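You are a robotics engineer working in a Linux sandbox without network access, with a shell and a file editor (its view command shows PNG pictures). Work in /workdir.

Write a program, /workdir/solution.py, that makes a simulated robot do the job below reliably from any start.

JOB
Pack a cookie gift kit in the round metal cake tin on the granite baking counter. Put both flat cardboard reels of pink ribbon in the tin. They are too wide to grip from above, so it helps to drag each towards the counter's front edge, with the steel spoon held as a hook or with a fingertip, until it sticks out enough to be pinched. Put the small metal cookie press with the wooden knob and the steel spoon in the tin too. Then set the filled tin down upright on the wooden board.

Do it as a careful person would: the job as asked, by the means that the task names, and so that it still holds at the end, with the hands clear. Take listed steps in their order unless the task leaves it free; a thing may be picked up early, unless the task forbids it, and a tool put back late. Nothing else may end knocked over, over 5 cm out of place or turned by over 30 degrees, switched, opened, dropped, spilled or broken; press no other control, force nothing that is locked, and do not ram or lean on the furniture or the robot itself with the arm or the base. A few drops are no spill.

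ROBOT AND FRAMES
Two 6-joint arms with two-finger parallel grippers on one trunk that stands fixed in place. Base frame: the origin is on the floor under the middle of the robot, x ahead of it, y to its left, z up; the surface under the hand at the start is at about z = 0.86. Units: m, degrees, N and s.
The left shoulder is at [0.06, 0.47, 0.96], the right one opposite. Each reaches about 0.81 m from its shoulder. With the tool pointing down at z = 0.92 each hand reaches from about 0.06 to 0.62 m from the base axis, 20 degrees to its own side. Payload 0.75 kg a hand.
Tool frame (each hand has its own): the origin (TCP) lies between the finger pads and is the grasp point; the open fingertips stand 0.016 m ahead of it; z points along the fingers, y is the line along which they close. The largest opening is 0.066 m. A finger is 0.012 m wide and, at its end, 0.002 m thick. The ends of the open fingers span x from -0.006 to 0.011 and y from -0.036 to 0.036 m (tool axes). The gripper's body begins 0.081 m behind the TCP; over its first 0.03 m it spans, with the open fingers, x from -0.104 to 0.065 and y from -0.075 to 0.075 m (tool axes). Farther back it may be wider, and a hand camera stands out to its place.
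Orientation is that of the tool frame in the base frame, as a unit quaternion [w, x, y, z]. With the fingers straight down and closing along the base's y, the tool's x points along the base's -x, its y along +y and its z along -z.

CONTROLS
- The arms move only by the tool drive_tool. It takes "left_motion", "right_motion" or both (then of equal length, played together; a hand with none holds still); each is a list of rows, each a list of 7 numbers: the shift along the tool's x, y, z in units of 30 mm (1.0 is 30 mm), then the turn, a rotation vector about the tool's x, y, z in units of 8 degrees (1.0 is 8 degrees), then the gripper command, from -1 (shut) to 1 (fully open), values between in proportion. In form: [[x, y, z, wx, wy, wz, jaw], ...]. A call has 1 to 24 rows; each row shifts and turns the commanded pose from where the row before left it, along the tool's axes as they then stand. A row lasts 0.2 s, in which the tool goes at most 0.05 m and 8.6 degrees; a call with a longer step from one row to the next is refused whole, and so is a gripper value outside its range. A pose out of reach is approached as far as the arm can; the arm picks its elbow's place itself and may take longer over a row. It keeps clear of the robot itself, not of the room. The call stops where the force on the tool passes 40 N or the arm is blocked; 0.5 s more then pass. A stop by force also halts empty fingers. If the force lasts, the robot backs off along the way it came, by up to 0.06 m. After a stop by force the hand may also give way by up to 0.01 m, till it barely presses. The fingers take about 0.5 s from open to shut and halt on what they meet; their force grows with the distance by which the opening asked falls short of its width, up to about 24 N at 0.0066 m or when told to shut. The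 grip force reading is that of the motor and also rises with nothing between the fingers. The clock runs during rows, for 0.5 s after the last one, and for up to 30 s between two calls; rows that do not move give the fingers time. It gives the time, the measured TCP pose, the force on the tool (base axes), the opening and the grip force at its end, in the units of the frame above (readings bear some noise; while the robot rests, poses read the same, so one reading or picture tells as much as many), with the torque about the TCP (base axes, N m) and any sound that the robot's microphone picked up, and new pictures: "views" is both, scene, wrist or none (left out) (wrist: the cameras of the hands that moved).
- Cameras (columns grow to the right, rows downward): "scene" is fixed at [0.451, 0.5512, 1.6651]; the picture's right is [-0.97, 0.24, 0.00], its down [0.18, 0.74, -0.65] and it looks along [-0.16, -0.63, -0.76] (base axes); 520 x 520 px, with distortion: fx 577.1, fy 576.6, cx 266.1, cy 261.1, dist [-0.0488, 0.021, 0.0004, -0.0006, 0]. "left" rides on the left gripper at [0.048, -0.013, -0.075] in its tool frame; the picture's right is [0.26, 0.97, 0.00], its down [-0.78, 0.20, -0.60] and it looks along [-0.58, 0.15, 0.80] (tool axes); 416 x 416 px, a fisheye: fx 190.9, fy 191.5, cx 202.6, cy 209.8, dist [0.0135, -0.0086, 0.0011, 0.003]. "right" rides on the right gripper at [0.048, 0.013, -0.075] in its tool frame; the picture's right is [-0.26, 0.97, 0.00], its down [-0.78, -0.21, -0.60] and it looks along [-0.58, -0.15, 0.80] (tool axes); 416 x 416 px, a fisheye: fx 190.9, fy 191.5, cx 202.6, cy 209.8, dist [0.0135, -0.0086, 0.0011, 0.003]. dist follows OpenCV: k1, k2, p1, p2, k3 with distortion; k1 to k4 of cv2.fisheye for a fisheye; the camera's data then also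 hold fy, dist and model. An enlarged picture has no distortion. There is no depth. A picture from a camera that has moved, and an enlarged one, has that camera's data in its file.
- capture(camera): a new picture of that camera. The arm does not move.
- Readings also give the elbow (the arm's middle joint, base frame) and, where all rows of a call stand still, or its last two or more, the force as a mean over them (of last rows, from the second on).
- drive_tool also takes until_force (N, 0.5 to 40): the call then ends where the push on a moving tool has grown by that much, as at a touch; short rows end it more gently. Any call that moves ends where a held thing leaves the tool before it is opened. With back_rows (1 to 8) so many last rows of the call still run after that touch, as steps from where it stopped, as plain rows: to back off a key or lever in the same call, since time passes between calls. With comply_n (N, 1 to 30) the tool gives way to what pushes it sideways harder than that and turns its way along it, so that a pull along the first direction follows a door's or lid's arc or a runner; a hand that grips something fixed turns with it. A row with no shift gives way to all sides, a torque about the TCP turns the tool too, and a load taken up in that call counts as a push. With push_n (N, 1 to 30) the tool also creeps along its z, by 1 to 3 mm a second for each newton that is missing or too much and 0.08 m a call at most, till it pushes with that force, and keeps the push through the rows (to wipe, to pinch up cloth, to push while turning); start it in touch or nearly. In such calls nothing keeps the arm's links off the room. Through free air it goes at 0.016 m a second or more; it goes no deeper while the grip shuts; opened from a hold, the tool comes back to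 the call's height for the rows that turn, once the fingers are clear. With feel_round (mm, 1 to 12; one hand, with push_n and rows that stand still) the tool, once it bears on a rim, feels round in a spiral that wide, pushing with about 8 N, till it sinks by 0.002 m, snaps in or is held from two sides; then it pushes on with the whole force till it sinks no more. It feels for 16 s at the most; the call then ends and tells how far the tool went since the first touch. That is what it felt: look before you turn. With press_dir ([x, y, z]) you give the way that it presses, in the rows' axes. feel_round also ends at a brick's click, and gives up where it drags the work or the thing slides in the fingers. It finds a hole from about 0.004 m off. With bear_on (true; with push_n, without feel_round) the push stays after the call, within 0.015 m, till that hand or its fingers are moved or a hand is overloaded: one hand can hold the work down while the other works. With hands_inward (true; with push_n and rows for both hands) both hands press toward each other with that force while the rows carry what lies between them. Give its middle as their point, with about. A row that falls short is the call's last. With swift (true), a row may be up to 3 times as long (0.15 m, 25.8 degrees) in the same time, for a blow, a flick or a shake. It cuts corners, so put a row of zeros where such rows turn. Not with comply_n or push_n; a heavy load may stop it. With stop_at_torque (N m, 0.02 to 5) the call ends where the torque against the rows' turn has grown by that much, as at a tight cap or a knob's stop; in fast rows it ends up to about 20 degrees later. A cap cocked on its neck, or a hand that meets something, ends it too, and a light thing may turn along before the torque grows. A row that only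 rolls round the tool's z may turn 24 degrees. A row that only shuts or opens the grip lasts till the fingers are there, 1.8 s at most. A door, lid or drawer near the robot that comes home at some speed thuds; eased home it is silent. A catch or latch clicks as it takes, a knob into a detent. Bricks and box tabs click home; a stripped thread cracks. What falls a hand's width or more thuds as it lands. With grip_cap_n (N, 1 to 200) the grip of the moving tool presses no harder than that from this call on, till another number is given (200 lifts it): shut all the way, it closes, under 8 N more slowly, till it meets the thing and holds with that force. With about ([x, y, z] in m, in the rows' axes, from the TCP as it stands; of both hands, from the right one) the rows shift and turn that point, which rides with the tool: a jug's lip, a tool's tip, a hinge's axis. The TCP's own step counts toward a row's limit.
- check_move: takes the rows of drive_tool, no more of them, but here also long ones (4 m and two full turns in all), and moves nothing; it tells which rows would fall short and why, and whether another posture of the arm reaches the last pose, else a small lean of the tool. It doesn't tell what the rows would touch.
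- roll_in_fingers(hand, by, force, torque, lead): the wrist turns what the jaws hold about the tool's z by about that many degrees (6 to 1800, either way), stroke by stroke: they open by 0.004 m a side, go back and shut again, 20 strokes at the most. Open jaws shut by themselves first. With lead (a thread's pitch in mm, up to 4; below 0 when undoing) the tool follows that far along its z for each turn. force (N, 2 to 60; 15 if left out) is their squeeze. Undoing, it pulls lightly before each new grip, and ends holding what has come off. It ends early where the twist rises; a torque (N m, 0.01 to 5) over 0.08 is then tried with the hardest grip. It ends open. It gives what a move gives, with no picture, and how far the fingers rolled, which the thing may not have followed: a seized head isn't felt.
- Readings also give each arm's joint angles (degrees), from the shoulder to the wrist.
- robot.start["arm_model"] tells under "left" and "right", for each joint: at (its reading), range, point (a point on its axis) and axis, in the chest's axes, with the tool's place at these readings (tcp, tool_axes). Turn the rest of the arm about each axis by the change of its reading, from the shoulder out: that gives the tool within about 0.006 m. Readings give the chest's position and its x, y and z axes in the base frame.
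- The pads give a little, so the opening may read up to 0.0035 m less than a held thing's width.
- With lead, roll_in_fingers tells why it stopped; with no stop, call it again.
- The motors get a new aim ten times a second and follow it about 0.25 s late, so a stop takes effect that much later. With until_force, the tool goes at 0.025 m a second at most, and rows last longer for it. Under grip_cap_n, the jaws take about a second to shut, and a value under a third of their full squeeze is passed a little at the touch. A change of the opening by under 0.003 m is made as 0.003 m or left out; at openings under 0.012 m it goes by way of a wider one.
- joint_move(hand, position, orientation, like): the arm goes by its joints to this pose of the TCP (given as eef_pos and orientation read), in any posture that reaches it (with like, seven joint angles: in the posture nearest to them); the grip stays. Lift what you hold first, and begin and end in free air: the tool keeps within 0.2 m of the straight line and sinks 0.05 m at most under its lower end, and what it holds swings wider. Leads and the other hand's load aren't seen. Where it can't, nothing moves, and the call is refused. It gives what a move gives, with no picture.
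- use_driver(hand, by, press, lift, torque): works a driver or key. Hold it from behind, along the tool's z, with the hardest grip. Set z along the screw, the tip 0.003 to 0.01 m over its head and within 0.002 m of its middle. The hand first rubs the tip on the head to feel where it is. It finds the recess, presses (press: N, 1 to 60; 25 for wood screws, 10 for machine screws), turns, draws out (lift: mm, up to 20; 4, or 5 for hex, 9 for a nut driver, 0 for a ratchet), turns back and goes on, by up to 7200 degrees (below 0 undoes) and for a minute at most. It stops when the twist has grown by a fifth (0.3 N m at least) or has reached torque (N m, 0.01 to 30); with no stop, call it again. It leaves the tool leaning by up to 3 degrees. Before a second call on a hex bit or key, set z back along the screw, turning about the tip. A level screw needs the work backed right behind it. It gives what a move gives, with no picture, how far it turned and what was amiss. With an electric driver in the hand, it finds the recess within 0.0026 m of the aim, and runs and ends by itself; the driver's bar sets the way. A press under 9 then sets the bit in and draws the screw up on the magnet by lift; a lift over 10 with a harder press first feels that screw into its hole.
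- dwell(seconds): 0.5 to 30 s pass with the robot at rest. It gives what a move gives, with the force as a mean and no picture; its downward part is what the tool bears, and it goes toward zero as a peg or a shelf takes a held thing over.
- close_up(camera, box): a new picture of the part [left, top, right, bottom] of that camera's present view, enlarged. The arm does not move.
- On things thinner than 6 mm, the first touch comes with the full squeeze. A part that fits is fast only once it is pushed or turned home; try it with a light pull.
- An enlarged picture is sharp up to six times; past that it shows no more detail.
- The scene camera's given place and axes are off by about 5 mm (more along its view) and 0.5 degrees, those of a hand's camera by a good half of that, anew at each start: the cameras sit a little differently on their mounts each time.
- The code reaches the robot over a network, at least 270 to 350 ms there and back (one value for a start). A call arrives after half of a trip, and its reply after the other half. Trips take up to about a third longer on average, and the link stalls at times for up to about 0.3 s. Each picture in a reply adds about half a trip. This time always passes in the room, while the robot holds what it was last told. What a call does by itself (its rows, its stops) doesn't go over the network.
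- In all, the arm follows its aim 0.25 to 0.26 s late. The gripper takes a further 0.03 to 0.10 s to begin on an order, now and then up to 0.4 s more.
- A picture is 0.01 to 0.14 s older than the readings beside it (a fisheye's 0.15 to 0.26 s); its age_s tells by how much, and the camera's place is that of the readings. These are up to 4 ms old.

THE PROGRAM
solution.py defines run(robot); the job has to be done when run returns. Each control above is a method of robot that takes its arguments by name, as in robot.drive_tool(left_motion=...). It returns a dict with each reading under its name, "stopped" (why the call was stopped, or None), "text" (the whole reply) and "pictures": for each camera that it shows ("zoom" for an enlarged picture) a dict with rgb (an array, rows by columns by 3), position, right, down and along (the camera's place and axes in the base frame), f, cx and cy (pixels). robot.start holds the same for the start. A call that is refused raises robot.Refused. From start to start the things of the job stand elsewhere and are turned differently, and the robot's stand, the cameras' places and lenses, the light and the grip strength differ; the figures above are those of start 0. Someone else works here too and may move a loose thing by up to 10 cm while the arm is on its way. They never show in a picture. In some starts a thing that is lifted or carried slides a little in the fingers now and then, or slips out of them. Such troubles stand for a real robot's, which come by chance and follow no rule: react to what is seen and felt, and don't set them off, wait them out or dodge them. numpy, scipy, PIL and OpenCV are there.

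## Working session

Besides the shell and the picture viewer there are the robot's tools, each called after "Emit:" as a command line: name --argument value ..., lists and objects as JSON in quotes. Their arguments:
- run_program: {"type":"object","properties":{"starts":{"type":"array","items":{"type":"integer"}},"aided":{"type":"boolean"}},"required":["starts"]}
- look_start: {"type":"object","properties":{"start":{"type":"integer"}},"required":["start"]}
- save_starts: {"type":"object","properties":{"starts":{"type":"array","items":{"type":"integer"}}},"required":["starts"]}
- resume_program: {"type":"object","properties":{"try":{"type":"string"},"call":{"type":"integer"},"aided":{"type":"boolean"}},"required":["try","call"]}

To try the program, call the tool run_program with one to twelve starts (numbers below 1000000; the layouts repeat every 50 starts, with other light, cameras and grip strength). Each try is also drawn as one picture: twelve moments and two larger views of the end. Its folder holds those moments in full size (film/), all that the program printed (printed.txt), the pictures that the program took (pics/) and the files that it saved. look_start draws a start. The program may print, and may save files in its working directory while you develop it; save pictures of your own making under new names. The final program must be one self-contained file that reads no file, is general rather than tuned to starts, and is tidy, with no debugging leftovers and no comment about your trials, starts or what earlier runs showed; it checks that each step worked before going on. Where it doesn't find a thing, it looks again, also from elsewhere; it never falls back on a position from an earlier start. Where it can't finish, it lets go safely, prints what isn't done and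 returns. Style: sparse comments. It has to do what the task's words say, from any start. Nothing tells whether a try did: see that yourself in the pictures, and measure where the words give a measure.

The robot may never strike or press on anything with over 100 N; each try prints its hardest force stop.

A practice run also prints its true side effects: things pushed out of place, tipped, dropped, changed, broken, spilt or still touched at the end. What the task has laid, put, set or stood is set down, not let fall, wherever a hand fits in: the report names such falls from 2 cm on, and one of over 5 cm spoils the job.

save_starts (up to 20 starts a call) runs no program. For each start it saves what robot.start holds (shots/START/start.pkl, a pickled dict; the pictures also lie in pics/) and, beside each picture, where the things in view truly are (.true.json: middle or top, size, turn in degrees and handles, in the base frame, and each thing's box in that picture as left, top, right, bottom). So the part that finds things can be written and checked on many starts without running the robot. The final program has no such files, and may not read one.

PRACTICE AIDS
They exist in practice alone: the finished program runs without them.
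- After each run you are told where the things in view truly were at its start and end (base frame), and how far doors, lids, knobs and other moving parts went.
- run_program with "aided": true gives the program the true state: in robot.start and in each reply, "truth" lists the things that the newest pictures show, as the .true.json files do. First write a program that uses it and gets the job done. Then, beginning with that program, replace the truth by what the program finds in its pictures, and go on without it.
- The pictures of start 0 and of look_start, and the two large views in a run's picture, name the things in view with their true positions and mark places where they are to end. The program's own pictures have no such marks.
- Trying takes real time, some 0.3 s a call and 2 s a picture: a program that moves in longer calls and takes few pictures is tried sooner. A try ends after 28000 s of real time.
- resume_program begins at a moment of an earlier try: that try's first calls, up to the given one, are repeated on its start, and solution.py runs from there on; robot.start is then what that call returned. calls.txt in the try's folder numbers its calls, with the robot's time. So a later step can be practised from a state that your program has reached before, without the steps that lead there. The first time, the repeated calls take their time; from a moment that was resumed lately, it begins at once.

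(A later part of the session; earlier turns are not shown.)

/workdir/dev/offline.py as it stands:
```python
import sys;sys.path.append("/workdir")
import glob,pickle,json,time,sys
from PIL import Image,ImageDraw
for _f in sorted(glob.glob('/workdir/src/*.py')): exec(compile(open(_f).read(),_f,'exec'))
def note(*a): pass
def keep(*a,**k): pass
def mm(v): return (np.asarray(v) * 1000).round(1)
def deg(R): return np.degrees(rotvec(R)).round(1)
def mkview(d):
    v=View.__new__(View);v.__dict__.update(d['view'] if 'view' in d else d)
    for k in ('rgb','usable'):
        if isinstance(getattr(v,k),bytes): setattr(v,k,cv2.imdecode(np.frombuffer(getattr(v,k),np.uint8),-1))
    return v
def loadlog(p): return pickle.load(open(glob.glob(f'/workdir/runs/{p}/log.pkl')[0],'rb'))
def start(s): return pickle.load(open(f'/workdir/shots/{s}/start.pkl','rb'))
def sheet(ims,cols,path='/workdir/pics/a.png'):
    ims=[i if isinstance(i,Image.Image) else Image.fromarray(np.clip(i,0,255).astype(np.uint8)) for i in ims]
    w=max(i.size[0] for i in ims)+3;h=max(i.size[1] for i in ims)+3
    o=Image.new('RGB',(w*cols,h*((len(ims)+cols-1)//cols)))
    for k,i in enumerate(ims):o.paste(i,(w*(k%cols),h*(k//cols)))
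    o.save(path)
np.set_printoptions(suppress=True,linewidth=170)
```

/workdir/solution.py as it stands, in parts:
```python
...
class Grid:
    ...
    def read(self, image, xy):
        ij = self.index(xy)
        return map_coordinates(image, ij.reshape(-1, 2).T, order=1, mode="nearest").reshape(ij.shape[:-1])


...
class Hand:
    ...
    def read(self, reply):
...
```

Emit:
run_program --starts '[103,108,112,117,121,126,130,135,139,146]' --aided false

```text
start 103: the program ran to its end; ended at 422 s after 201 calls; force stops 0; side effects: none; picture: runs/038_start103/film.png
truly, at the start (base frame, m): ribbon reel middle [0.301, -0.07, 0.871], turned 59.0 degrees; round cake tin middle [0.48, -0.18, 0.89], turned 90.0 degrees; ribbon reel middle [0.262, -0.304, 0.871], turned 62.0 degrees; star cookie press middle [0.393, -0.03, 0.88], turned 90.0 degrees; table spoon middle [0.3, 0.02, 0.863], turned -180.0 degrees; wooden spice board middle [0.45, 0.11, 0.866], turned -180.0 degrees; stand mixer tilt head middle [0.547, 0.3, 1.15], turned to -0.0 degrees (shut 0.0, open 55.0); stand mixer whisk middle [0.49, 0.3, 0.947], turned to 0.0 degrees (shut 0.0, open 360.0); stand mixer bowl middle [0.49, 0.281, 0.954], turned -90.0 degrees; dish of apricot glaze middle [0.37, -0.42, 0.873], turned 90.0 degrees; stand mixer middle [0.537, 0.3, 0.977], turned -90.0 degrees; stand mixer speed dial middle [0.64, 0.244, 1.01], turned to 0.0 degrees (shut 0.0, open 120.0); plain layer gateau middle [0.65, -0.38, 0.978], turned 90.0 degrees; pastry brush middle [0.37, -0.55, 0.866], turned -180.0 degrees; icing turntable plate middle [0.65, -0.38, 0.946], turned to 0.0 degrees (shut 0.0, open 360.0); baking counter second drawer middle [0.408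, -0.31, 0.716], slid to 0.0 (shut 0.0, open 0.38)
truly, at the end (base frame, m): ribbon reel middle [0.4, 0.132, 0.886], turned 153.0 degrees; round cake tin middle [0.432, 0.102, 0.902], turned 146.0 degrees; ribbon reel middle [0.473, 0.121, 0.886], turned 139.0 degrees; star cookie press middle [0.428, 0.06, 0.895], turned -150.0 degrees; table spoon middle [0.456, 0.075, 0.912], turned 178.0 degrees; wooden spice board middle [0.45, 0.11, 0.866], turned -180.0 degrees; dish of apricot glaze middle [0.37, -0.42, 0.873], turned 90.0 degrees; stand mixer whisk middle [0.49, 0.3, 0.947], turned to 0.0 degrees (shut 0.0, open 360.0); stand mixer bowl middle [0.49, 0.281, 0.954], turned -90.0 degrees
truly, parts that move: stand mixer tilt head turns from 0 (shut) to 55 (open) degrees: -0 at the start, -0 to -0 on the way, -0 at the end; stand mixer whisk turns from 0 (shut) to 360 (open) degrees: 0 at the start, 0 to 0 on the way, 0 at the end; stand mixer speed dial turns from 0 (shut) to 120 (open) degrees: 0 at the start, 0 to 0 on the way, 0 at the end; icing turntable plate turns from 0 (shut) to 360 (open) degrees: 0 at the start, 0 to 0 on the way, 0 at the end; baking counter second drawer slides from 0 (shut) to 380 (open) mm: 0 at the start, 0 to 0 on the way, 0 at the end; baking counter first drawer slides from 0 (shut) to 380 (open) mm: 0 at the start, 0 to 0 on the way, 0 at the end; kitchen scale tare button slides from 0 (shut) to 2 (open) mm: -0 at the start, -0 to -0 on the way, -0 at the end
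the spoon in the tin: the spoon does not show in the tin
Done.

start 108: the program ran to its end; ended at 437 s after 205 calls; force stops 0; side effects: none; picture: runs/038_start108/film.png
truly, at the start (base frame, m): ribbon reel middle [0.326, -0.135, 0.871], turned 40.0 degrees; round cake tin middle [0.48, -0.18, 0.89], turned 90.0 degrees; ribbon reel middle [0.262, -0.323, 0.871], turned 4.0 degrees; star cookie press middle [0.393, -0.03, 0.88], turned 90.0 degrees; table spoon middle [0.243, 0.098, 0.863], turned -84.0 degrees; wooden spice board middle [0.45, 0.11, 0.866], turned -180.0 degrees; dish of apricot glaze middle [0.37, -0.42, 0.873], turned 90.0 degrees; stand mixer bowl middle [0.49, 0.28, 0.954], turned -90.0 degrees; stand mixer whisk middle [0.49, 0.3, 0.947], turned to 0.0 degrees (shut 0.0, open 360.0); stand mixer tilt head middle [0.548, 0.3, 1.15], turned to -0.0 degrees (shut 0.0, open 55.0); kitchen scale tare button middle [0.604, -0.075, 0.879], slid to -0.0 (shut 0.0, open 0.002); stand mixer speed dial middle [0.64, 0.244, 1.01], turned to 0.0 degrees (shut 0.0, open 120.0); plain layer gateau middle [0.65, -0.38, 0.978], turned 90.0 degrees; pastry brush middle [0.37, -0.55, 0.866], turned 180.0 degrees; stand mixer middle [0.538, 0.3, 0.977], turned -90.0 degrees; baking counter second drawer middle [0.408, -0.31, 0.716], slid to 0.0 (shut 0.0, open 0.38)
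truly, at the end (base frame, m): ribbon reel middle [0.39, 0.107, 0.886], turned 159.0 degrees; round cake tin middle [0.43, 0.098, 0.902], turned -178.0 degrees; ribbon reel middle [0.457, 0.131, 0.886], turned 126.0 degrees; star cookie press middle [0.439, 0.05, 0.895], turned 149.0 degrees; table spoon middle [0.41, 0.071, 0.921], turned 57.0 degrees; wooden spice board middle [0.45, 0.11, 0.866], turned 180.0 degrees; dish of apricot glaze middle [0.37, -0.42, 0.873], turned 90.0 degrees; stand mixer whisk middle [0.49, 0.3, 0.947], turned to 0.0 degrees (shut 0.0, open 360.0); stand mixer bowl middle [0.49, 0.28, 0.954], turned -90.0 degrees
truly, parts that move: stand mixer whisk turns from 0 (shut) to 360 (open) degrees: 0 at the start, 0 to 0 on the way, 0 at the end; stand mixer tilt head turns from 0 (shut) to 55 (open) degrees: -0 at the start, -0 to -0 on the way, -0 at the end; kitchen scale tare button slides from 0 (shut) to 2 (open) mm: -0 at the start, -0 to -0 on the way, -0 at the end; stand mixer speed dial turns from 0 (shut) to 120 (open) degrees: 0 at the start, 0 to 0 on the way, 0 at the end; baking counter second drawer slides from 0 (shut) to 380 (open) mm: 0 at the start, 0 to 0 on the way, 0 at the end; baking counter first drawer slides from 0 (shut) to 380 (open) mm: 0 at the start, 0 to 0 on the way, 0 at the end; icing turntable plate turns from 0 (shut) to 360 (open) degrees: 0 at the start, 0 to 0 on the way, 0 at the end
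Done.

start 112: the program ran to its end; ended at 380 s after 184 calls; force stops 0; side effects: none; picture: runs/038_start112/film.png
truly, at the start (base frame, m): ribbon reel middle [0.266, -0.091, 0.871], turned 139.0 degrees; round cake tin middle [0.471, -0.173, 0.89], turned -87.0 degrees; ribbon reel middle [0.263, -0.209, 0.871], turned -85.0 degrees; star cookie press middle [0.393, -0.03, 0.88], turned 90.0 degrees; table spoon middle [0.3, 0.02, 0.863], turned 180.0 degrees; wooden spice board middle [0.45, 0.11, 0.866], turned -180.0 degrees; dish of apricot glaze middle [0.37, -0.42, 0.873], turned 90.0 degrees; stand mixer bowl middle [0.49, 0.28, 0.954], turned -90.0 degrees; stand mixer whisk middle [0.49, 0.3, 0.947], turned to 0.0 degrees (shut 0.0, open 360.0); stand mixer tilt head middle [0.548, 0.3, 1.15], turned to -0.0 degrees (shut 0.0, open 55.0); kitchen scale tare button middle [0.604, -0.075, 0.879], slid to -0.0 (shut 0.0, open 0.002); stand mixer speed dial middle [0.64, 0.244, 1.01], turned to 0.0 degrees (shut 0.0, open 120.0); plain layer gateau middle [0.65, -0.38, 0.978], turned 90.0 degrees; stand mixer middle [0.538, 0.3, 0.977], turned -90.0 degrees; pastry brush middle [0.37, -0.55, 0.866], turned 180.0 degrees; icing turntable plate middle [0.65, -0.38, 0.946], turned to 0.0 degrees (shut 0.0, open 360.0)
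truly, at the end (base frame, m): ribbon reel middle [0.433, 0.142, 0.886], turned -72.0 degrees; round cake tin middle [0.436, 0.098, 0.902], turned 3.0 degrees; ribbon reel middle [0.4, 0.077, 0.886], turned 26.0 degrees; star cookie press middle [0.473, 0.088, 0.895], turned -146.0 degrees; table spoon middle [0.458, 0.058, 0.923], turned 160.0 degrees; wooden spice board middle [0.45, 0.11, 0.866], turned -180.0 degrees; dish of apricot glaze middle [0.37, -0.42, 0.873], turned 90.0 degrees; stand mixer whisk middle [0.49, 0.3, 0.947], turned to 0.0 degrees (shut 0.0, open 360.0); stand mixer bowl middle [0.49, 0.28, 0.954], turned -90.0 degrees
truly, parts that move: stand mixer whisk turns from 0 (shut) to 360 (open) degrees: 0 at the start, 0 to 0 on the way, 0 at the end; stand mixer tilt head turns from 0 (shut) to 55 (open) degrees: -0 at the start, -0 to -0 on the way, -0 at the end; kitchen scale tare button slides from 0 (shut) to 2 (open) mm: -0 at the start, -0 to -0 on the way, -0 at the end; stand mixer speed dial turns from 0 (shut) to 120 (open) degrees: 0 at the start, 0 to 0 on the way, 0 at the end; icing turntable plate turns from 0 (shut) to 360 (open) degrees: 0 at the start, 0 to 0 on the way, 0 at the end; baking counter first drawer slides from 0 (shut) to 380 (open) mm: 0 at the start, 0 to 0 on the way, 0 at the end; baking counter second drawer slides from 0 (shut) to 380 (open) mm: 0 at the start, 0 to 0 on the way, 0 at the end
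Done.

start 117: the program ran to its end; ended at 458 s after 224 calls; force stops 0; side effects: none; picture: runs/038_start117/film.png
truly, at the start (base frame, m): ribbon reel middle [0.365, -0.081, 0.871], turned -179.0 degrees; round cake tin middle [0.53, -0.18, 0.89], turned 90.0 degrees; ribbon reel middle [0.315, -0.328, 0.871], turned -170.0 degrees; star cookie press middle [0.457, -0.042, 0.88], turned 144.0 degrees; table spoon middle [0.292, 0.062, 0.863], turned 92.0 degrees; wooden spice board middle [0.5, 0.11, 0.866], turned -180.0 degrees; dish of apricot glaze middle [0.42, -0.42, 0.873], turned 90.0 degrees; stand mixer bowl middle [0.54, 0.28, 0.954], turned -90.0 degrees; stand mixer whisk middle [0.54, 0.3, 0.947], turned to 0.0 degrees (shut 0.0, open 360.0); stand mixer tilt head middle [0.598, 0.3, 1.15], turned to -0.0 degrees (shut 0.0, open 55.0); kitchen scale tare button middle [0.654, -0.075, 0.879], slid to -0.0 (shut 0.0, open 0.002); baking counter second drawer middle [0.458, -0.31, 0.716], slid to 0.0 (shut 0.0, open 0.38); pastry brush middle [0.42, -0.55, 0.866], turned 180.0 degrees
truly, at the end (base frame, m): ribbon reel middle [0.452, 0.056, 0.886], turned -55.0 degrees; round cake tin middle [0.474, 0.096, 0.902], turned 153.0 degrees; ribbon reel middle [0.514, 0.091, 0.886], turned -82.0 degrees; star cookie press middle [0.436, 0.135, 0.895], turned -150.0 degrees; table spoon middle [0.493, 0.08, 0.918], turned -170.0 degrees; wooden spice board middle [0.5, 0.11, 0.866], turned -180.0 degrees; dish of apricot glaze middle [0.42, -0.42, 0.873], turned 90.0 degrees
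truly, parts that move: stand mixer whisk turns from 0 (shut) to 360 (open) degrees: 0 at the start, 0 to 0 on the way, 0 at the end; stand mixer tilt head turns from 0 (shut) to 55 (open) degrees: -0 at the start, -0 to -0 on the way, -0 at the end; kitchen scale tare button slides from 0 (shut) to 2 (open) mm: -0 at the start, -0 to -0 on the way, -0 at the end; baking counter second drawer slides from 0 (shut) to 380 (open) mm: 0 at the start, 0 to 0 on the way, 0 at the end; baking counter first drawer slides from 0 (shut) to 380 (open) mm: 0 at the start, 0 to 0 on the way, 0 at the end; stand mixer speed dial turns from 0 (shut) to 120 (open) degrees: 0 at the start, 0 to 0 on the way, 0 at the end; icing turntable plate turns from 0 (shut) to 360 (open) degrees: 0 at the start, 0 to 0 on the way, 0 at the end
Done.

start 121: the program ran to its end; ended at 452 s after 205 calls; force stops 0; side effects: none; picture: runs/038_start121/film.png
truly, at the start (base frame, m): ribbon reel middle [0.267, -0.087, 0.871], turned -21.0 degrees; round cake tin middle [0.466, -0.218, 0.89], turned 171.0 degrees; ribbon reel middle [0.312, -0.266, 0.871], turned -10.0 degrees; star cookie press middle [0.393, -0.03, 0.88], turned 90.0 degrees; table spoon middle [0.248, 0.114, 0.863], turned 87.0 degrees; wooden spice board middle [0.45, 0.11, 0.866], turned -180.0 degrees; dish of apricot glaze middle [0.37, -0.42, 0.873], turned 90.0 degrees; stand mixer bowl middle [0.49, 0.28, 0.954], turned -90.0 degrees; stand mixer whisk middle [0.49, 0.3, 0.947], turned to 0.0 degrees (shut 0.0, open 360.0); stand mixer tilt head middle [0.548, 0.3, 1.15], turned to -0.0 degrees (shut 0.0, open 55.0); kitchen scale tare button middle [0.604, -0.075, 0.879], slid to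 -0.0 (shut 0.0, open 0.002); stand mixer speed dial middle [0.64, 0.244, 1.01], turned to 0.0 degrees (shut 0.0, open 120.0); stand mixer middle [0.538, 0.3, 0.977], turned -90.0 degrees; pastry brush middle [0.37, -0.55, 0.866], turned 180.0 degrees; plain layer gateau middle [0.65, -0.38, 0.978], turned 90.0 degrees; baking counter first drawer middle [0.408, 0.23, 0.716], slid to 0.0 (shut 0.0, open 0.38)
truly, at the end (base frame, m): ribbon reel middle [0.472, 0.115, 0.886], turned 61.0 degrees; round cake tin middle [0.431, 0.098, 0.902], turned -131.0 degrees; ribbon reel middle [0.403, 0.132, 0.886], turned 100.0 degrees; star cookie press middle [0.419, 0.063, 0.895], turned 130.0 degrees; table spoon middle [0.456, 0.084, 0.921], turned 148.0 degrees; wooden spice board middle [0.45, 0.11, 0.866], turned 180.0 degrees; dish of apricot glaze middle [0.37, -0.42, 0.873], turned 90.0 degrees; stand mixer whisk middle [0.49, 0.3, 0.947], turned to 0.0 degrees (shut 0.0, open 360.0); stand mixer bowl middle [0.49, 0.28, 0.954], turned -90.0 degrees
truly, parts that move: stand mixer whisk turns from 0 (shut) to 360 (open) degrees: 0 at the start, 0 to 0 on the way, 0 at the end; stand mixer tilt head turns from 0 (shut) to 55 (open) degrees: -0 at the start, -0 to -0 on the way, -0 at the end; kitchen scale tare button slides from 0 (shut) to 2 (open) mm: -0 at the start, -0 to -0 on the way, -0 at the end; stand mixer speed dial turns from 0 (shut) to 120 (open) degrees: 0 at the start, 0 to 0 on the way, 0 at the end; baking counter first drawer slides from 0 (shut) to 380 (open) mm: 0 at the start, 0 to 0 on the way, 0 at the end; icing turntable plate turns from 0 (shut) to 360 (open) degrees: 0 at the start, 0 to 0 on the way, 0 at the end; baking counter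 second drawer slides from 0 (shut) to 380 (open) mm: 0 at the start, 0 to 0 on the way, 0 at the end
Done.

start 126: the program ran to its end; ended at 486 s after 229 calls; force stops 0; side effects: none; picture: runs/038_start126/film.png
truly, at the start (base frame, m): ribbon reel middle [0.38, -0.02, 0.871], turned 90.0 degrees; round cake tin middle [0.53, -0.08, 0.89], turned 90.0 degrees; ribbon reel middle [0.336, -0.122, 0.871], turned -19.0 degrees; star cookie press middle [0.474, 0.053, 0.88], turned -165.0 degrees; table spoon middle [0.316, 0.134, 0.863], turned -107.0 degrees; wooden spice board middle [0.5, 0.21, 0.866], turned -180.0 degrees; dish of apricot glaze middle [0.42, -0.32, 0.873], turned 90.0 degrees; stand mixer bowl middle [0.54, 0.38, 0.954], turned -90.0 degrees; stand mixer whisk middle [0.54, 0.4, 0.947], turned to 0.0 degrees (shut 0.0, open 360.0); stand mixer tilt head middle [0.598, 0.4, 1.15], turned to -0.0 degrees (shut 0.0, open 55.0); stand mixer speed dial middle [0.69, 0.344, 1.01], turned to 0.0 degrees (shut 0.0, open 120.0); kitchen scale tare button middle [0.654, 0.025, 0.879], slid to -0.0 (shut 0.0, open 0.002); stand mixer middle [0.588, 0.4, 0.977], turned -90.0 degrees; baking counter second drawer middle [0.458, -0.21, 0.716], slid to 0.0 (shut 0.0, open 0.38)
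truly, at the end (base frame, m): ribbon reel middle [0.45, 0.227, 0.886], turned -159.0 degrees; round cake tin middle [0.483, 0.198, 0.902], turned 149.0 degrees; ribbon reel middle [0.519, 0.217, 0.886], turned 87.0 degrees; star cookie press middle [0.476, 0.151, 0.895], turned -18.0 degrees; table spoon middle [0.509, 0.187, 0.921], turned 149.0 degrees; wooden spice board middle [0.501, 0.21, 0.866], turned 180.0 degrees; dish of apricot glaze middle [0.42, -0.32, 0.873], turned 90.0 degrees; pastry brush middle [0.42, -0.45, 0.866], turned 180.0 degrees
truly, parts that move: stand mixer whisk turns from 0 (shut) to 360 (open) degrees: 0 at the start, 0 to 0 on the way, 0 at the end; stand mixer tilt head turns from 0 (shut) to 55 (open) degrees: -0 at the start, -0 to -0 on the way, -0 at the end; stand mixer speed dial turns from 0 (shut) to 120 (open) degrees: 0 at the start, 0 to 0 on the way, 0 at the end; kitchen scale tare button slides from 0 (shut) to 2 (open) mm: -0 at the start, -0 to -0 on the way, -0 at the end; baking counter second drawer slides from 0 (shut) to 380 (open) mm: 0 at the start, 0 to 0 on the way, 0 at the end; baking counter first drawer slides from 0 (shut) to 380 (open) mm: 0 at the start, 0 to 0 on the way, 0 at the end; icing turntable plate turns from 0 (shut) to 360 (open) degrees: 0 at the start, 0 to 0 on the way, 0 at the end; tart shell iron lid turns from 0 (shut) to 100 (open) degrees: -0 at the start, -0 to -0 on the way, -0 at the end
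the spoon in the tin: the spoon is not in the fingers
Done.

start 130: the program ran to its end; ended at 409 s after 191 calls; force stops 0; side effects: none; picture: runs/038_start130/film.png
truly, at the start (base frame, m): ribbon reel middle [0.298, -0.098, 0.871], turned -78.0 degrees; round cake tin middle [0.48, -0.13, 0.89], turned 90.0 degrees; ribbon reel middle [0.269, -0.213, 0.871], turned 77.0 degrees; star cookie press middle [0.393, 0.02, 0.88], turned 90.0 degrees; table spoon middle [0.267, 0.212, 0.863], turned -82.0 degrees; wooden spice board middle [0.45, 0.16, 0.866], turned -180.0 degrees; dish of apricot glaze middle [0.37, -0.37, 0.873], turned 90.0 degrees; stand mixer bowl middle [0.49, 0.33, 0.954], turned -90.0 degrees; stand mixer whisk middle [0.49, 0.35, 0.947], turned to 0.0 degrees (shut 0.0, open 360.0); stand mixer tilt head middle [0.548, 0.35, 1.15], turned to -0.0 degrees (shut 0.0, open 55.0); plain layer gateau middle [0.65, -0.33, 0.978], turned 90.0 degrees; pastry brush middle [0.37, -0.5, 0.866], turned 180.0 degrees; icing turntable plate middle [0.65, -0.33, 0.946], turned to 0.0 degrees (shut 0.0, open 360.0); baking counter second drawer middle [0.408, -0.26, 0.716], slid to 0.0 (shut 0.0, open 0.38); stand mixer speed dial middle [0.64, 0.294, 1.01], turned to 0.0 degrees (shut 0.0, open 120.0); stand mixer middle [0.538, 0.35, 0.977], turned -90.0 degrees
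truly, at the end (base frame, m): ribbon reel middle [0.401, 0.182, 0.886], turned 20.0 degrees; round cake tin middle [0.43, 0.146, 0.902], turned 146.0 degrees; ribbon reel middle [0.473, 0.155, 0.886], turned 158.0 degrees; star cookie press middle [0.398, 0.108, 0.895], turned -103.0 degrees; table spoon middle [0.462, 0.148, 0.921], turned 155.0 degrees; wooden spice board middle [0.45, 0.16, 0.866], turned -180.0 degrees; dish of apricot glaze middle [0.37, -0.37, 0.873], turned 90.0 degrees; pastry brush middle [0.37, -0.5, 0.866], turned 180.0 degrees; stand mixer bowl middle [0.49, 0.33, 0.954], turned -90.0 degrees; stand mixer whisk middle [0.49, 0.35, 0.947], turned to 0.0 degrees (shut 0.0, open 360.0)
truly, parts that move: stand mixer whisk turns from 0 (shut) to 360 (open) degrees: 0 at the start, 0 to 0 on the way, 0 at the end; stand mixer tilt head turns from 0 (shut) to 55 (open) degrees: -0 at the start, -0 to -0 on the way, -0 at the end; icing turntable plate turns from 0 (shut) to 360 (open) degrees: 0 at the start, 0 to 0 on the way, 0 at the end; baking counter second drawer slides from 0 (shut) to 380 (open) mm: 0 at the start, 0 to 0 on the way, 0 at the end; stand mixer speed dial turns from 0 (shut) to 120 (open) degrees: 0 at the start, 0 to 0 on the way, 0 at the end; baking counter first drawer slides from 0 (shut) to 380 (open) mm: 0 at the start, 0 to 0 on the way, 0 at the end; kitchen scale tare button slides from 0 (shut) to 2 (open) mm: -0 at the start, -0 to -0 on the way, -0 at the end; tart shell iron lid turns from 0 (shut) to 100 (open) degrees: -0 at the start, -0 to -0 on the way, -0 at the end
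Done.

start 135: the program ran to its end; ended at 415 s after 201 calls; force stops 0; side effects: none; picture: runs/038_start135/film.png
truly, at the start (base frame, m): ribbon reel middle [0.272, 0.027, 0.871], turned 41.0 degrees; round cake tin middle [0.48, -0.08, 0.89], turned 90.0 degrees; ribbon reel middle [0.271, -0.11, 0.871], turned -83.0 degrees; star cookie press middle [0.393, 0.07, 0.88], turned 90.0 degrees; table spoon middle [0.3, 0.12, 0.863], turned 180.0 degrees; wooden spice board middle [0.45, 0.21, 0.866], turned -180.0 degrees; stand mixer bowl middle [0.49, 0.38, 0.954], turned -90.0 degrees; stand mixer whisk middle [0.49, 0.4, 0.947], turned to 0.0 degrees (shut 0.0, open 360.0); stand mixer tilt head middle [0.548, 0.4, 1.15], turned to -0.0 degrees (shut 0.0, open 55.0); dish of apricot glaze middle [0.37, -0.32, 0.873], turned 90.0 degrees; stand mixer speed dial middle [0.64, 0.344, 1.01], turned to 0.0 degrees (shut 0.0, open 120.0); stand mixer middle [0.538, 0.4, 0.977], turned -90.0 degrees; kitchen scale tare button middle [0.604, 0.025, 0.879], slid to -0.0 (shut 0.0, open 0.002); baking counter first drawer middle [0.408, 0.33, 0.716], slid to 0.0 (shut 0.0, open 0.38); baking counter second drawer middle [0.408, -0.21, 0.716], slid to 0.0 (shut 0.0, open 0.38); plain layer gateau middle [0.65, -0.28, 0.978], turned 90.0 degrees
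truly, at the end (base frame, m): ribbon reel middle [0.389, 0.209, 0.886], turned 158.0 degrees; round cake tin middle [0.429, 0.196, 0.902], turned -178.0 degrees; ribbon reel middle [0.462, 0.224, 0.886], turned 45.0 degrees; star cookie press middle [0.419, 0.146, 0.895], turned -99.0 degrees; table spoon middle [0.433, 0.154, 0.922], turned 133.0 degrees; wooden spice board middle [0.45, 0.21, 0.866], turned 180.0 degrees; dish of apricot glaze middle [0.37, -0.32, 0.873], turned 90.0 degrees; pastry brush middle [0.37, -0.45, 0.866], turned 180.0 degrees; stand mixer bowl middle [0.49, 0.38, 0.954], turned -90.0 degrees; stand mixer whisk middle [0.49, 0.4, 0.947], turned to 0.0 degrees (shut 0.0, open 360.0); cookie dough round middle [0.322, -0.569, 0.867], turned -88.0 degrees
truly, parts that move: stand mixer whisk turns from 0 (shut) to 360 (open) degrees: 0 at the start, 0 to 0 on the way, 0 at the end; stand mixer tilt head turns from 0 (shut) to 55 (open) degrees: -0 at the start, -0 to -0 on the way, -0 at the end; stand mixer speed dial turns from 0 (shut) to 120 (open) degrees: 0 at the start, 0 to 0 on the way, 0 at the end; kitchen scale tare button slides from 0 (shut) to 2 (open) mm: -0 at the start, -0 to -0 on the way, -0 at the end; baking counter first drawer slides from 0 (shut) to 380 (open) mm: 0 at the start, 0 to 0 on the way, 0 at the end; baking counter second drawer slides from 0 (shut) to 380 (open) mm: 0 at the start, 0 to 0 on the way, 0 at the end; icing turntable plate turns from 0 (shut) to 360 (open) degrees: 0 at the start, 0 to 0 on the way, 0 at the end; tart shell iron lid turns from 0 (shut) to 100 (open) degrees: -0 at the start, -0 to -0 on the way, -0 at the end
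Done.

start 139: the program ran to its end; ended at 414 s after 197 calls; force stops 0; side effects: none; picture: runs/038_start139/film.png
truly, at the start (base frame, m): ribbon reel middle [0.256, -0.016, 0.871], turned 46.0 degrees; round cake tin middle [0.48, -0.13, 0.89], turned 90.0 degrees; ribbon reel middle [0.281, -0.136, 0.871], turned 35.0 degrees; star cookie press middle [0.36, 0.008, 0.88], turned -178.0 degrees; table spoon middle [0.3, 0.07, 0.863], turned 180.0 degrees; wooden spice board middle [0.45, 0.16, 0.866], turned -180.0 degrees; dish of apricot glaze middle [0.37, -0.37, 0.873], turned 90.0 degrees; stand mixer bowl middle [0.49, 0.33, 0.954], turned -90.0 degrees; stand mixer whisk middle [0.49, 0.35, 0.947], turned to 0.0 degrees (shut 0.0, open 360.0); stand mixer tilt head middle [0.548, 0.35, 1.15], turned to -0.0 degrees (shut 0.0, open 55.0); plain layer gateau middle [0.65, -0.33, 0.978], turned 90.0 degrees; pastry brush middle [0.37, -0.5, 0.866], turned 180.0 degrees; kitchen scale tare button middle [0.604, -0.025, 0.879], slid to -0.0 (shut 0.0, open 0.002); baking counter second drawer middle [0.408, -0.26, 0.716], slid to 0.0 (shut 0.0, open 0.38); icing turntable plate middle [0.65, -0.33, 0.946], turned to 0.0 degrees (shut 0.0, open 360.0); stand mixer speed dial middle [0.64, 0.294, 1.01], turned to 0.0 degrees (shut 0.0, open 120.0)
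truly, at the end (base frame, m): ribbon reel middle [0.475, 0.138, 0.886], turned 122.0 degrees; round cake tin middle [0.434, 0.153, 0.902], turned 120.0 degrees; ribbon reel middle [0.428, 0.19, 0.886], turned 89.0 degrees; star cookie press middle [0.396, 0.122, 0.895], turned -24.0 degrees; table spoon middle [0.449, 0.133, 0.92], turned 121.0 degrees; wooden spice board middle [0.45, 0.16, 0.866], turned -180.0 degrees; dish of apricot glaze middle [0.37, -0.37, 0.873], turned 90.0 degrees; pastry brush middle [0.37, -0.5, 0.866], turned 180.0 degrees; stand mixer bowl middle [0.49, 0.33, 0.954], turned -90.0 degrees; stand mixer whisk middle [0.49, 0.35, 0.947], turned to 0.0 degrees (shut 0.0, open 360.0)
truly, parts that move: stand mixer whisk turns from 0 (shut) to 360 (open) degrees: 0 at the start, 0 to 0 on the way, 0 at the end; stand mixer tilt head turns from 0 (shut) to 55 (open) degrees: -0 at the start, -0 to -0 on the way, -0 at the end; kitchen scale tare button slides from 0 (shut) to 2 (open) mm: -0 at the start, -0 to -0 on the way, -0 at the end; baking counter second drawer slides from 0 (shut) to 380 (open) mm: 0 at the start, 0 to 0 on the way, 0 at the end; icing turntable plate turns from 0 (shut) to 360 (open) degrees: 0 at the start, 0 to 0 on the way, 0 at the end; stand mixer speed dial turns from 0 (shut) to 120 (open) degrees: 0 at the start, 0 to 0 on the way, 0 at the end; baking counter first drawer slides from 0 (shut) to 380 (open) mm: 0 at the start, 0 to 0 on the way, 0 at the end; tart shell iron lid turns from 0 (shut) to 100 (open) degrees: -0 at the start, -0 to -0 on the way, -0 at the end
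Done.

start 146: the program ran to its end; ended at 437 s after 205 calls; force stops 0; side effects: none; picture: runs/038_start146/film.png
truly, at the start (base frame, m): ribbon reel middle [0.319, -0.116, 0.871], turned 106.0 degrees; round cake tin middle [0.48, -0.18, 0.89], turned 90.0 degrees; ribbon reel middle [0.263, -0.227, 0.871], turned -4.0 degrees; star cookie press middle [0.393, -0.03, 0.88], turned 90.0 degrees; table spoon middle [0.281, 0.039, 0.863], turned 97.0 degrees; wooden spice board middle [0.45, 0.11, 0.866], turned -180.0 degrees; dish of apricot glaze middle [0.37, -0.42, 0.873], turned 90.0 degrees; stand mixer bowl middle [0.49, 0.279, 0.954], turned -90.0 degrees; stand mixer whisk middle [0.49, 0.299, 0.947], turned to -0.0 degrees (shut 0.0, open 360.0); stand mixer tilt head middle [0.548, 0.299, 1.15], turned to -0.0 degrees (shut 0.0, open 55.0); plain layer gateau middle [0.65, -0.38, 0.978], turned 90.0 degrees; icing turntable plate middle [0.65, -0.38, 0.946], turned to 0.0 degrees (shut 0.0, open 360.0); pastry brush middle [0.37, -0.55, 0.866], turned 180.0 degrees; baking counter second drawer middle [0.408, -0.31, 0.716], slid to 0.0 (shut 0.0, open 0.38); stand mixer speed dial middle [0.64, 0.243, 1.01], turned to 0.0 degrees (shut 0.0, open 120.0); icing turntable middle [0.65, -0.38, 0.9], turned -90.0 degrees
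truly, at the end (base frame, m): ribbon reel middle [0.4, 0.126, 0.886], turned -155.0 degrees; round cake tin middle [0.43, 0.097, 0.902], turned 152.0 degrees; ribbon reel middle [0.474, 0.092, 0.886], turned 84.0 degrees; star cookie press middle [0.414, 0.056, 0.895], turned 123.0 degrees; table spoon middle [0.457, 0.094, 0.921], turned 158.0 degrees; wooden spice board middle [0.45, 0.11, 0.866], turned -180.0 degrees; dish of apricot glaze middle [0.37, -0.42, 0.873], turned 90.0 degrees; stand mixer whisk middle [0.49, 0.299, 0.947], turned to -0.0 degrees (shut 0.0, open 360.0); stand mixer bowl middle [0.49, 0.279, 0.954], turned -90.0 degrees
truly, parts that move: stand mixer whisk turns from 0 (shut) to 360 (open) degrees: -0 at the start, -0 to -0 on the way, -0 at the end; stand mixer tilt head turns from 0 (shut) to 55 (open) degrees: -0 at the start, -0 to -0 on the way, -0 at the end; icing turntable plate turns from 0 (shut) to 360 (open) degrees: 0 at the start, 0 to 0 on the way, 0 at the end; baking counter second drawer slides from 0 (shut) to 380 (open) mm: 0 at the start, 0 to 0 on the way, 0 at the end; stand mixer speed dial turns from 0 (shut) to 120 (open) degrees: 0 at the start, 0 to 0 on the way, 0 at the end; baking counter first drawer slides from 0 (shut) to 380 (open) mm: 0 at the start, 0 to 0 on the way, 0 at the end; kitchen scale tare button slides from 0 (shut) to 2 (open) mm: -0 at the start, -0 to -0 on the way, -0 at the end
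Done.
```

```bash
cd /workdir && cmp solution.py runs/038_start146/solution.py && cmp solution.py final_v3.py && echo "same as tested"; cat > /tmp/e.py <<'E'
exec(open('/workdir/dev/replay.py').read())
ims=[]
for s in (103,108,112,117,121,126,130,135,139,146):
    f=sorted(x for x in glob.glob(f'/workdir/runs/038_start{s}/pics/*.png') if 'zoom' not in x and 'scene' not in x)
    im=Image.open(f[-2]).convert('RGB').resize((312,312)); ImageDraw.Draw(im).text((4,4),str(s),fill=(255,255,0)); ims.append(im)
sheet(ims,5)
for s in (103,126): print(s,' '.join(x.split('/')[-1][:-4] for x in sorted(glob.glob(f'/workdir/runs/038_start{s}/pics/*.png'))[-26:]))
E
python3 /tmp/e.py
```

```text
same as tested
103 111_right 113_right 123_right 125_right 134_right 137_right 146_right 148_right 156_right 165_right 169_right 177_right 186_right 189_right 194_left 196_left 199_left 202_right 204_right 209_left 214_right 216_right 224_right 227_right 233_right 235_right
126 132_right 135_right 145_right 154_right 156_right 164_right 166_right 174_right 184_right 188_left 200_left 202_left 204_left 208_right 210_right 212_right 216_left 227_left 237_left 240_left 242_left 244_left 253_left 258_left 264_left 266_left
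```

View /workdir/pics/a.png

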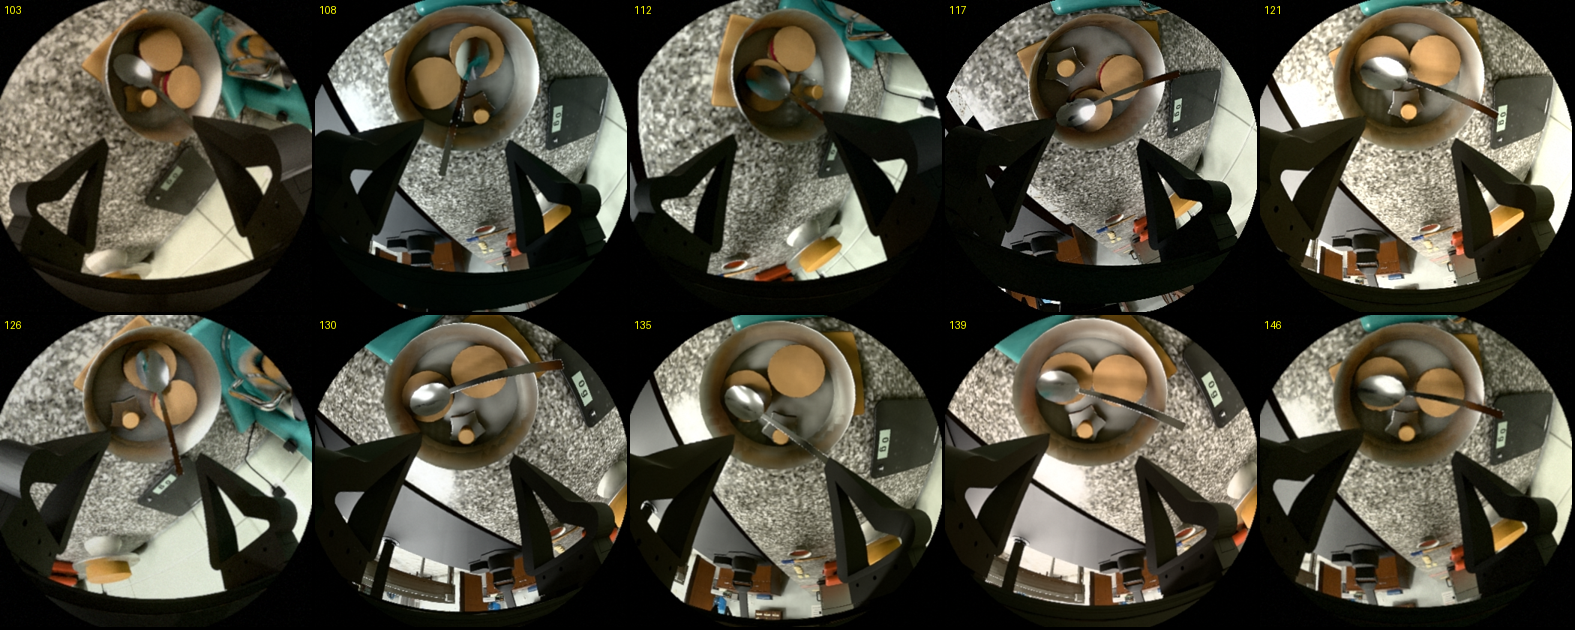

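```bash
cd /workdir && cmp solution.py final_v3.py && echo same && wc -l solution.py && python -c "import ast;ast.parse(open('solution.py').read());print('parses')" && grep -nE "open\(|pickle|truth|imwrite|\.save\(|np\.load" solution.py; grep -n "#" solution.py | head -60; ls -dt */ | head -20
```

```text
same
2100 solution.py
parses
105:# ---------------------------------------------------------------- pictures
295:            # Where little granite shows, stay near the expected pose.
306:# ---------------------------------------------------------------- finding things
711:# ---------------------------------------------------------------- obstacles
757:        # Tall things may overhang their feet, unless a line of sight passes there.
769:# ---------------------------------------------------------------- arms
859:    # How far each joint trails its command while it turns up or down (degrees).
861:    # The outline of an open finger as its camera sees it.
1167:# ---------------------------------------------------------------- what is where
1178:    # Places to look from: x, y, z and lean. The left hand takes those with y > 0.
1380:                # Nothing is moved to the same place twice: that would be a look-alike.
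1449:# ---------------------------------------------------------------- the job
1548:    # ---- reels
1752:    # ---- cookie press
1818:    # ---- spoon
1908:    # ---- tin
1943:            # With the elbow nearly straight, the tin's weight and the friction read as a hard push.
2042:    # ---- the whole
runs/
__pycache__/
dev/
shots/
src/
pics/
start0/
```

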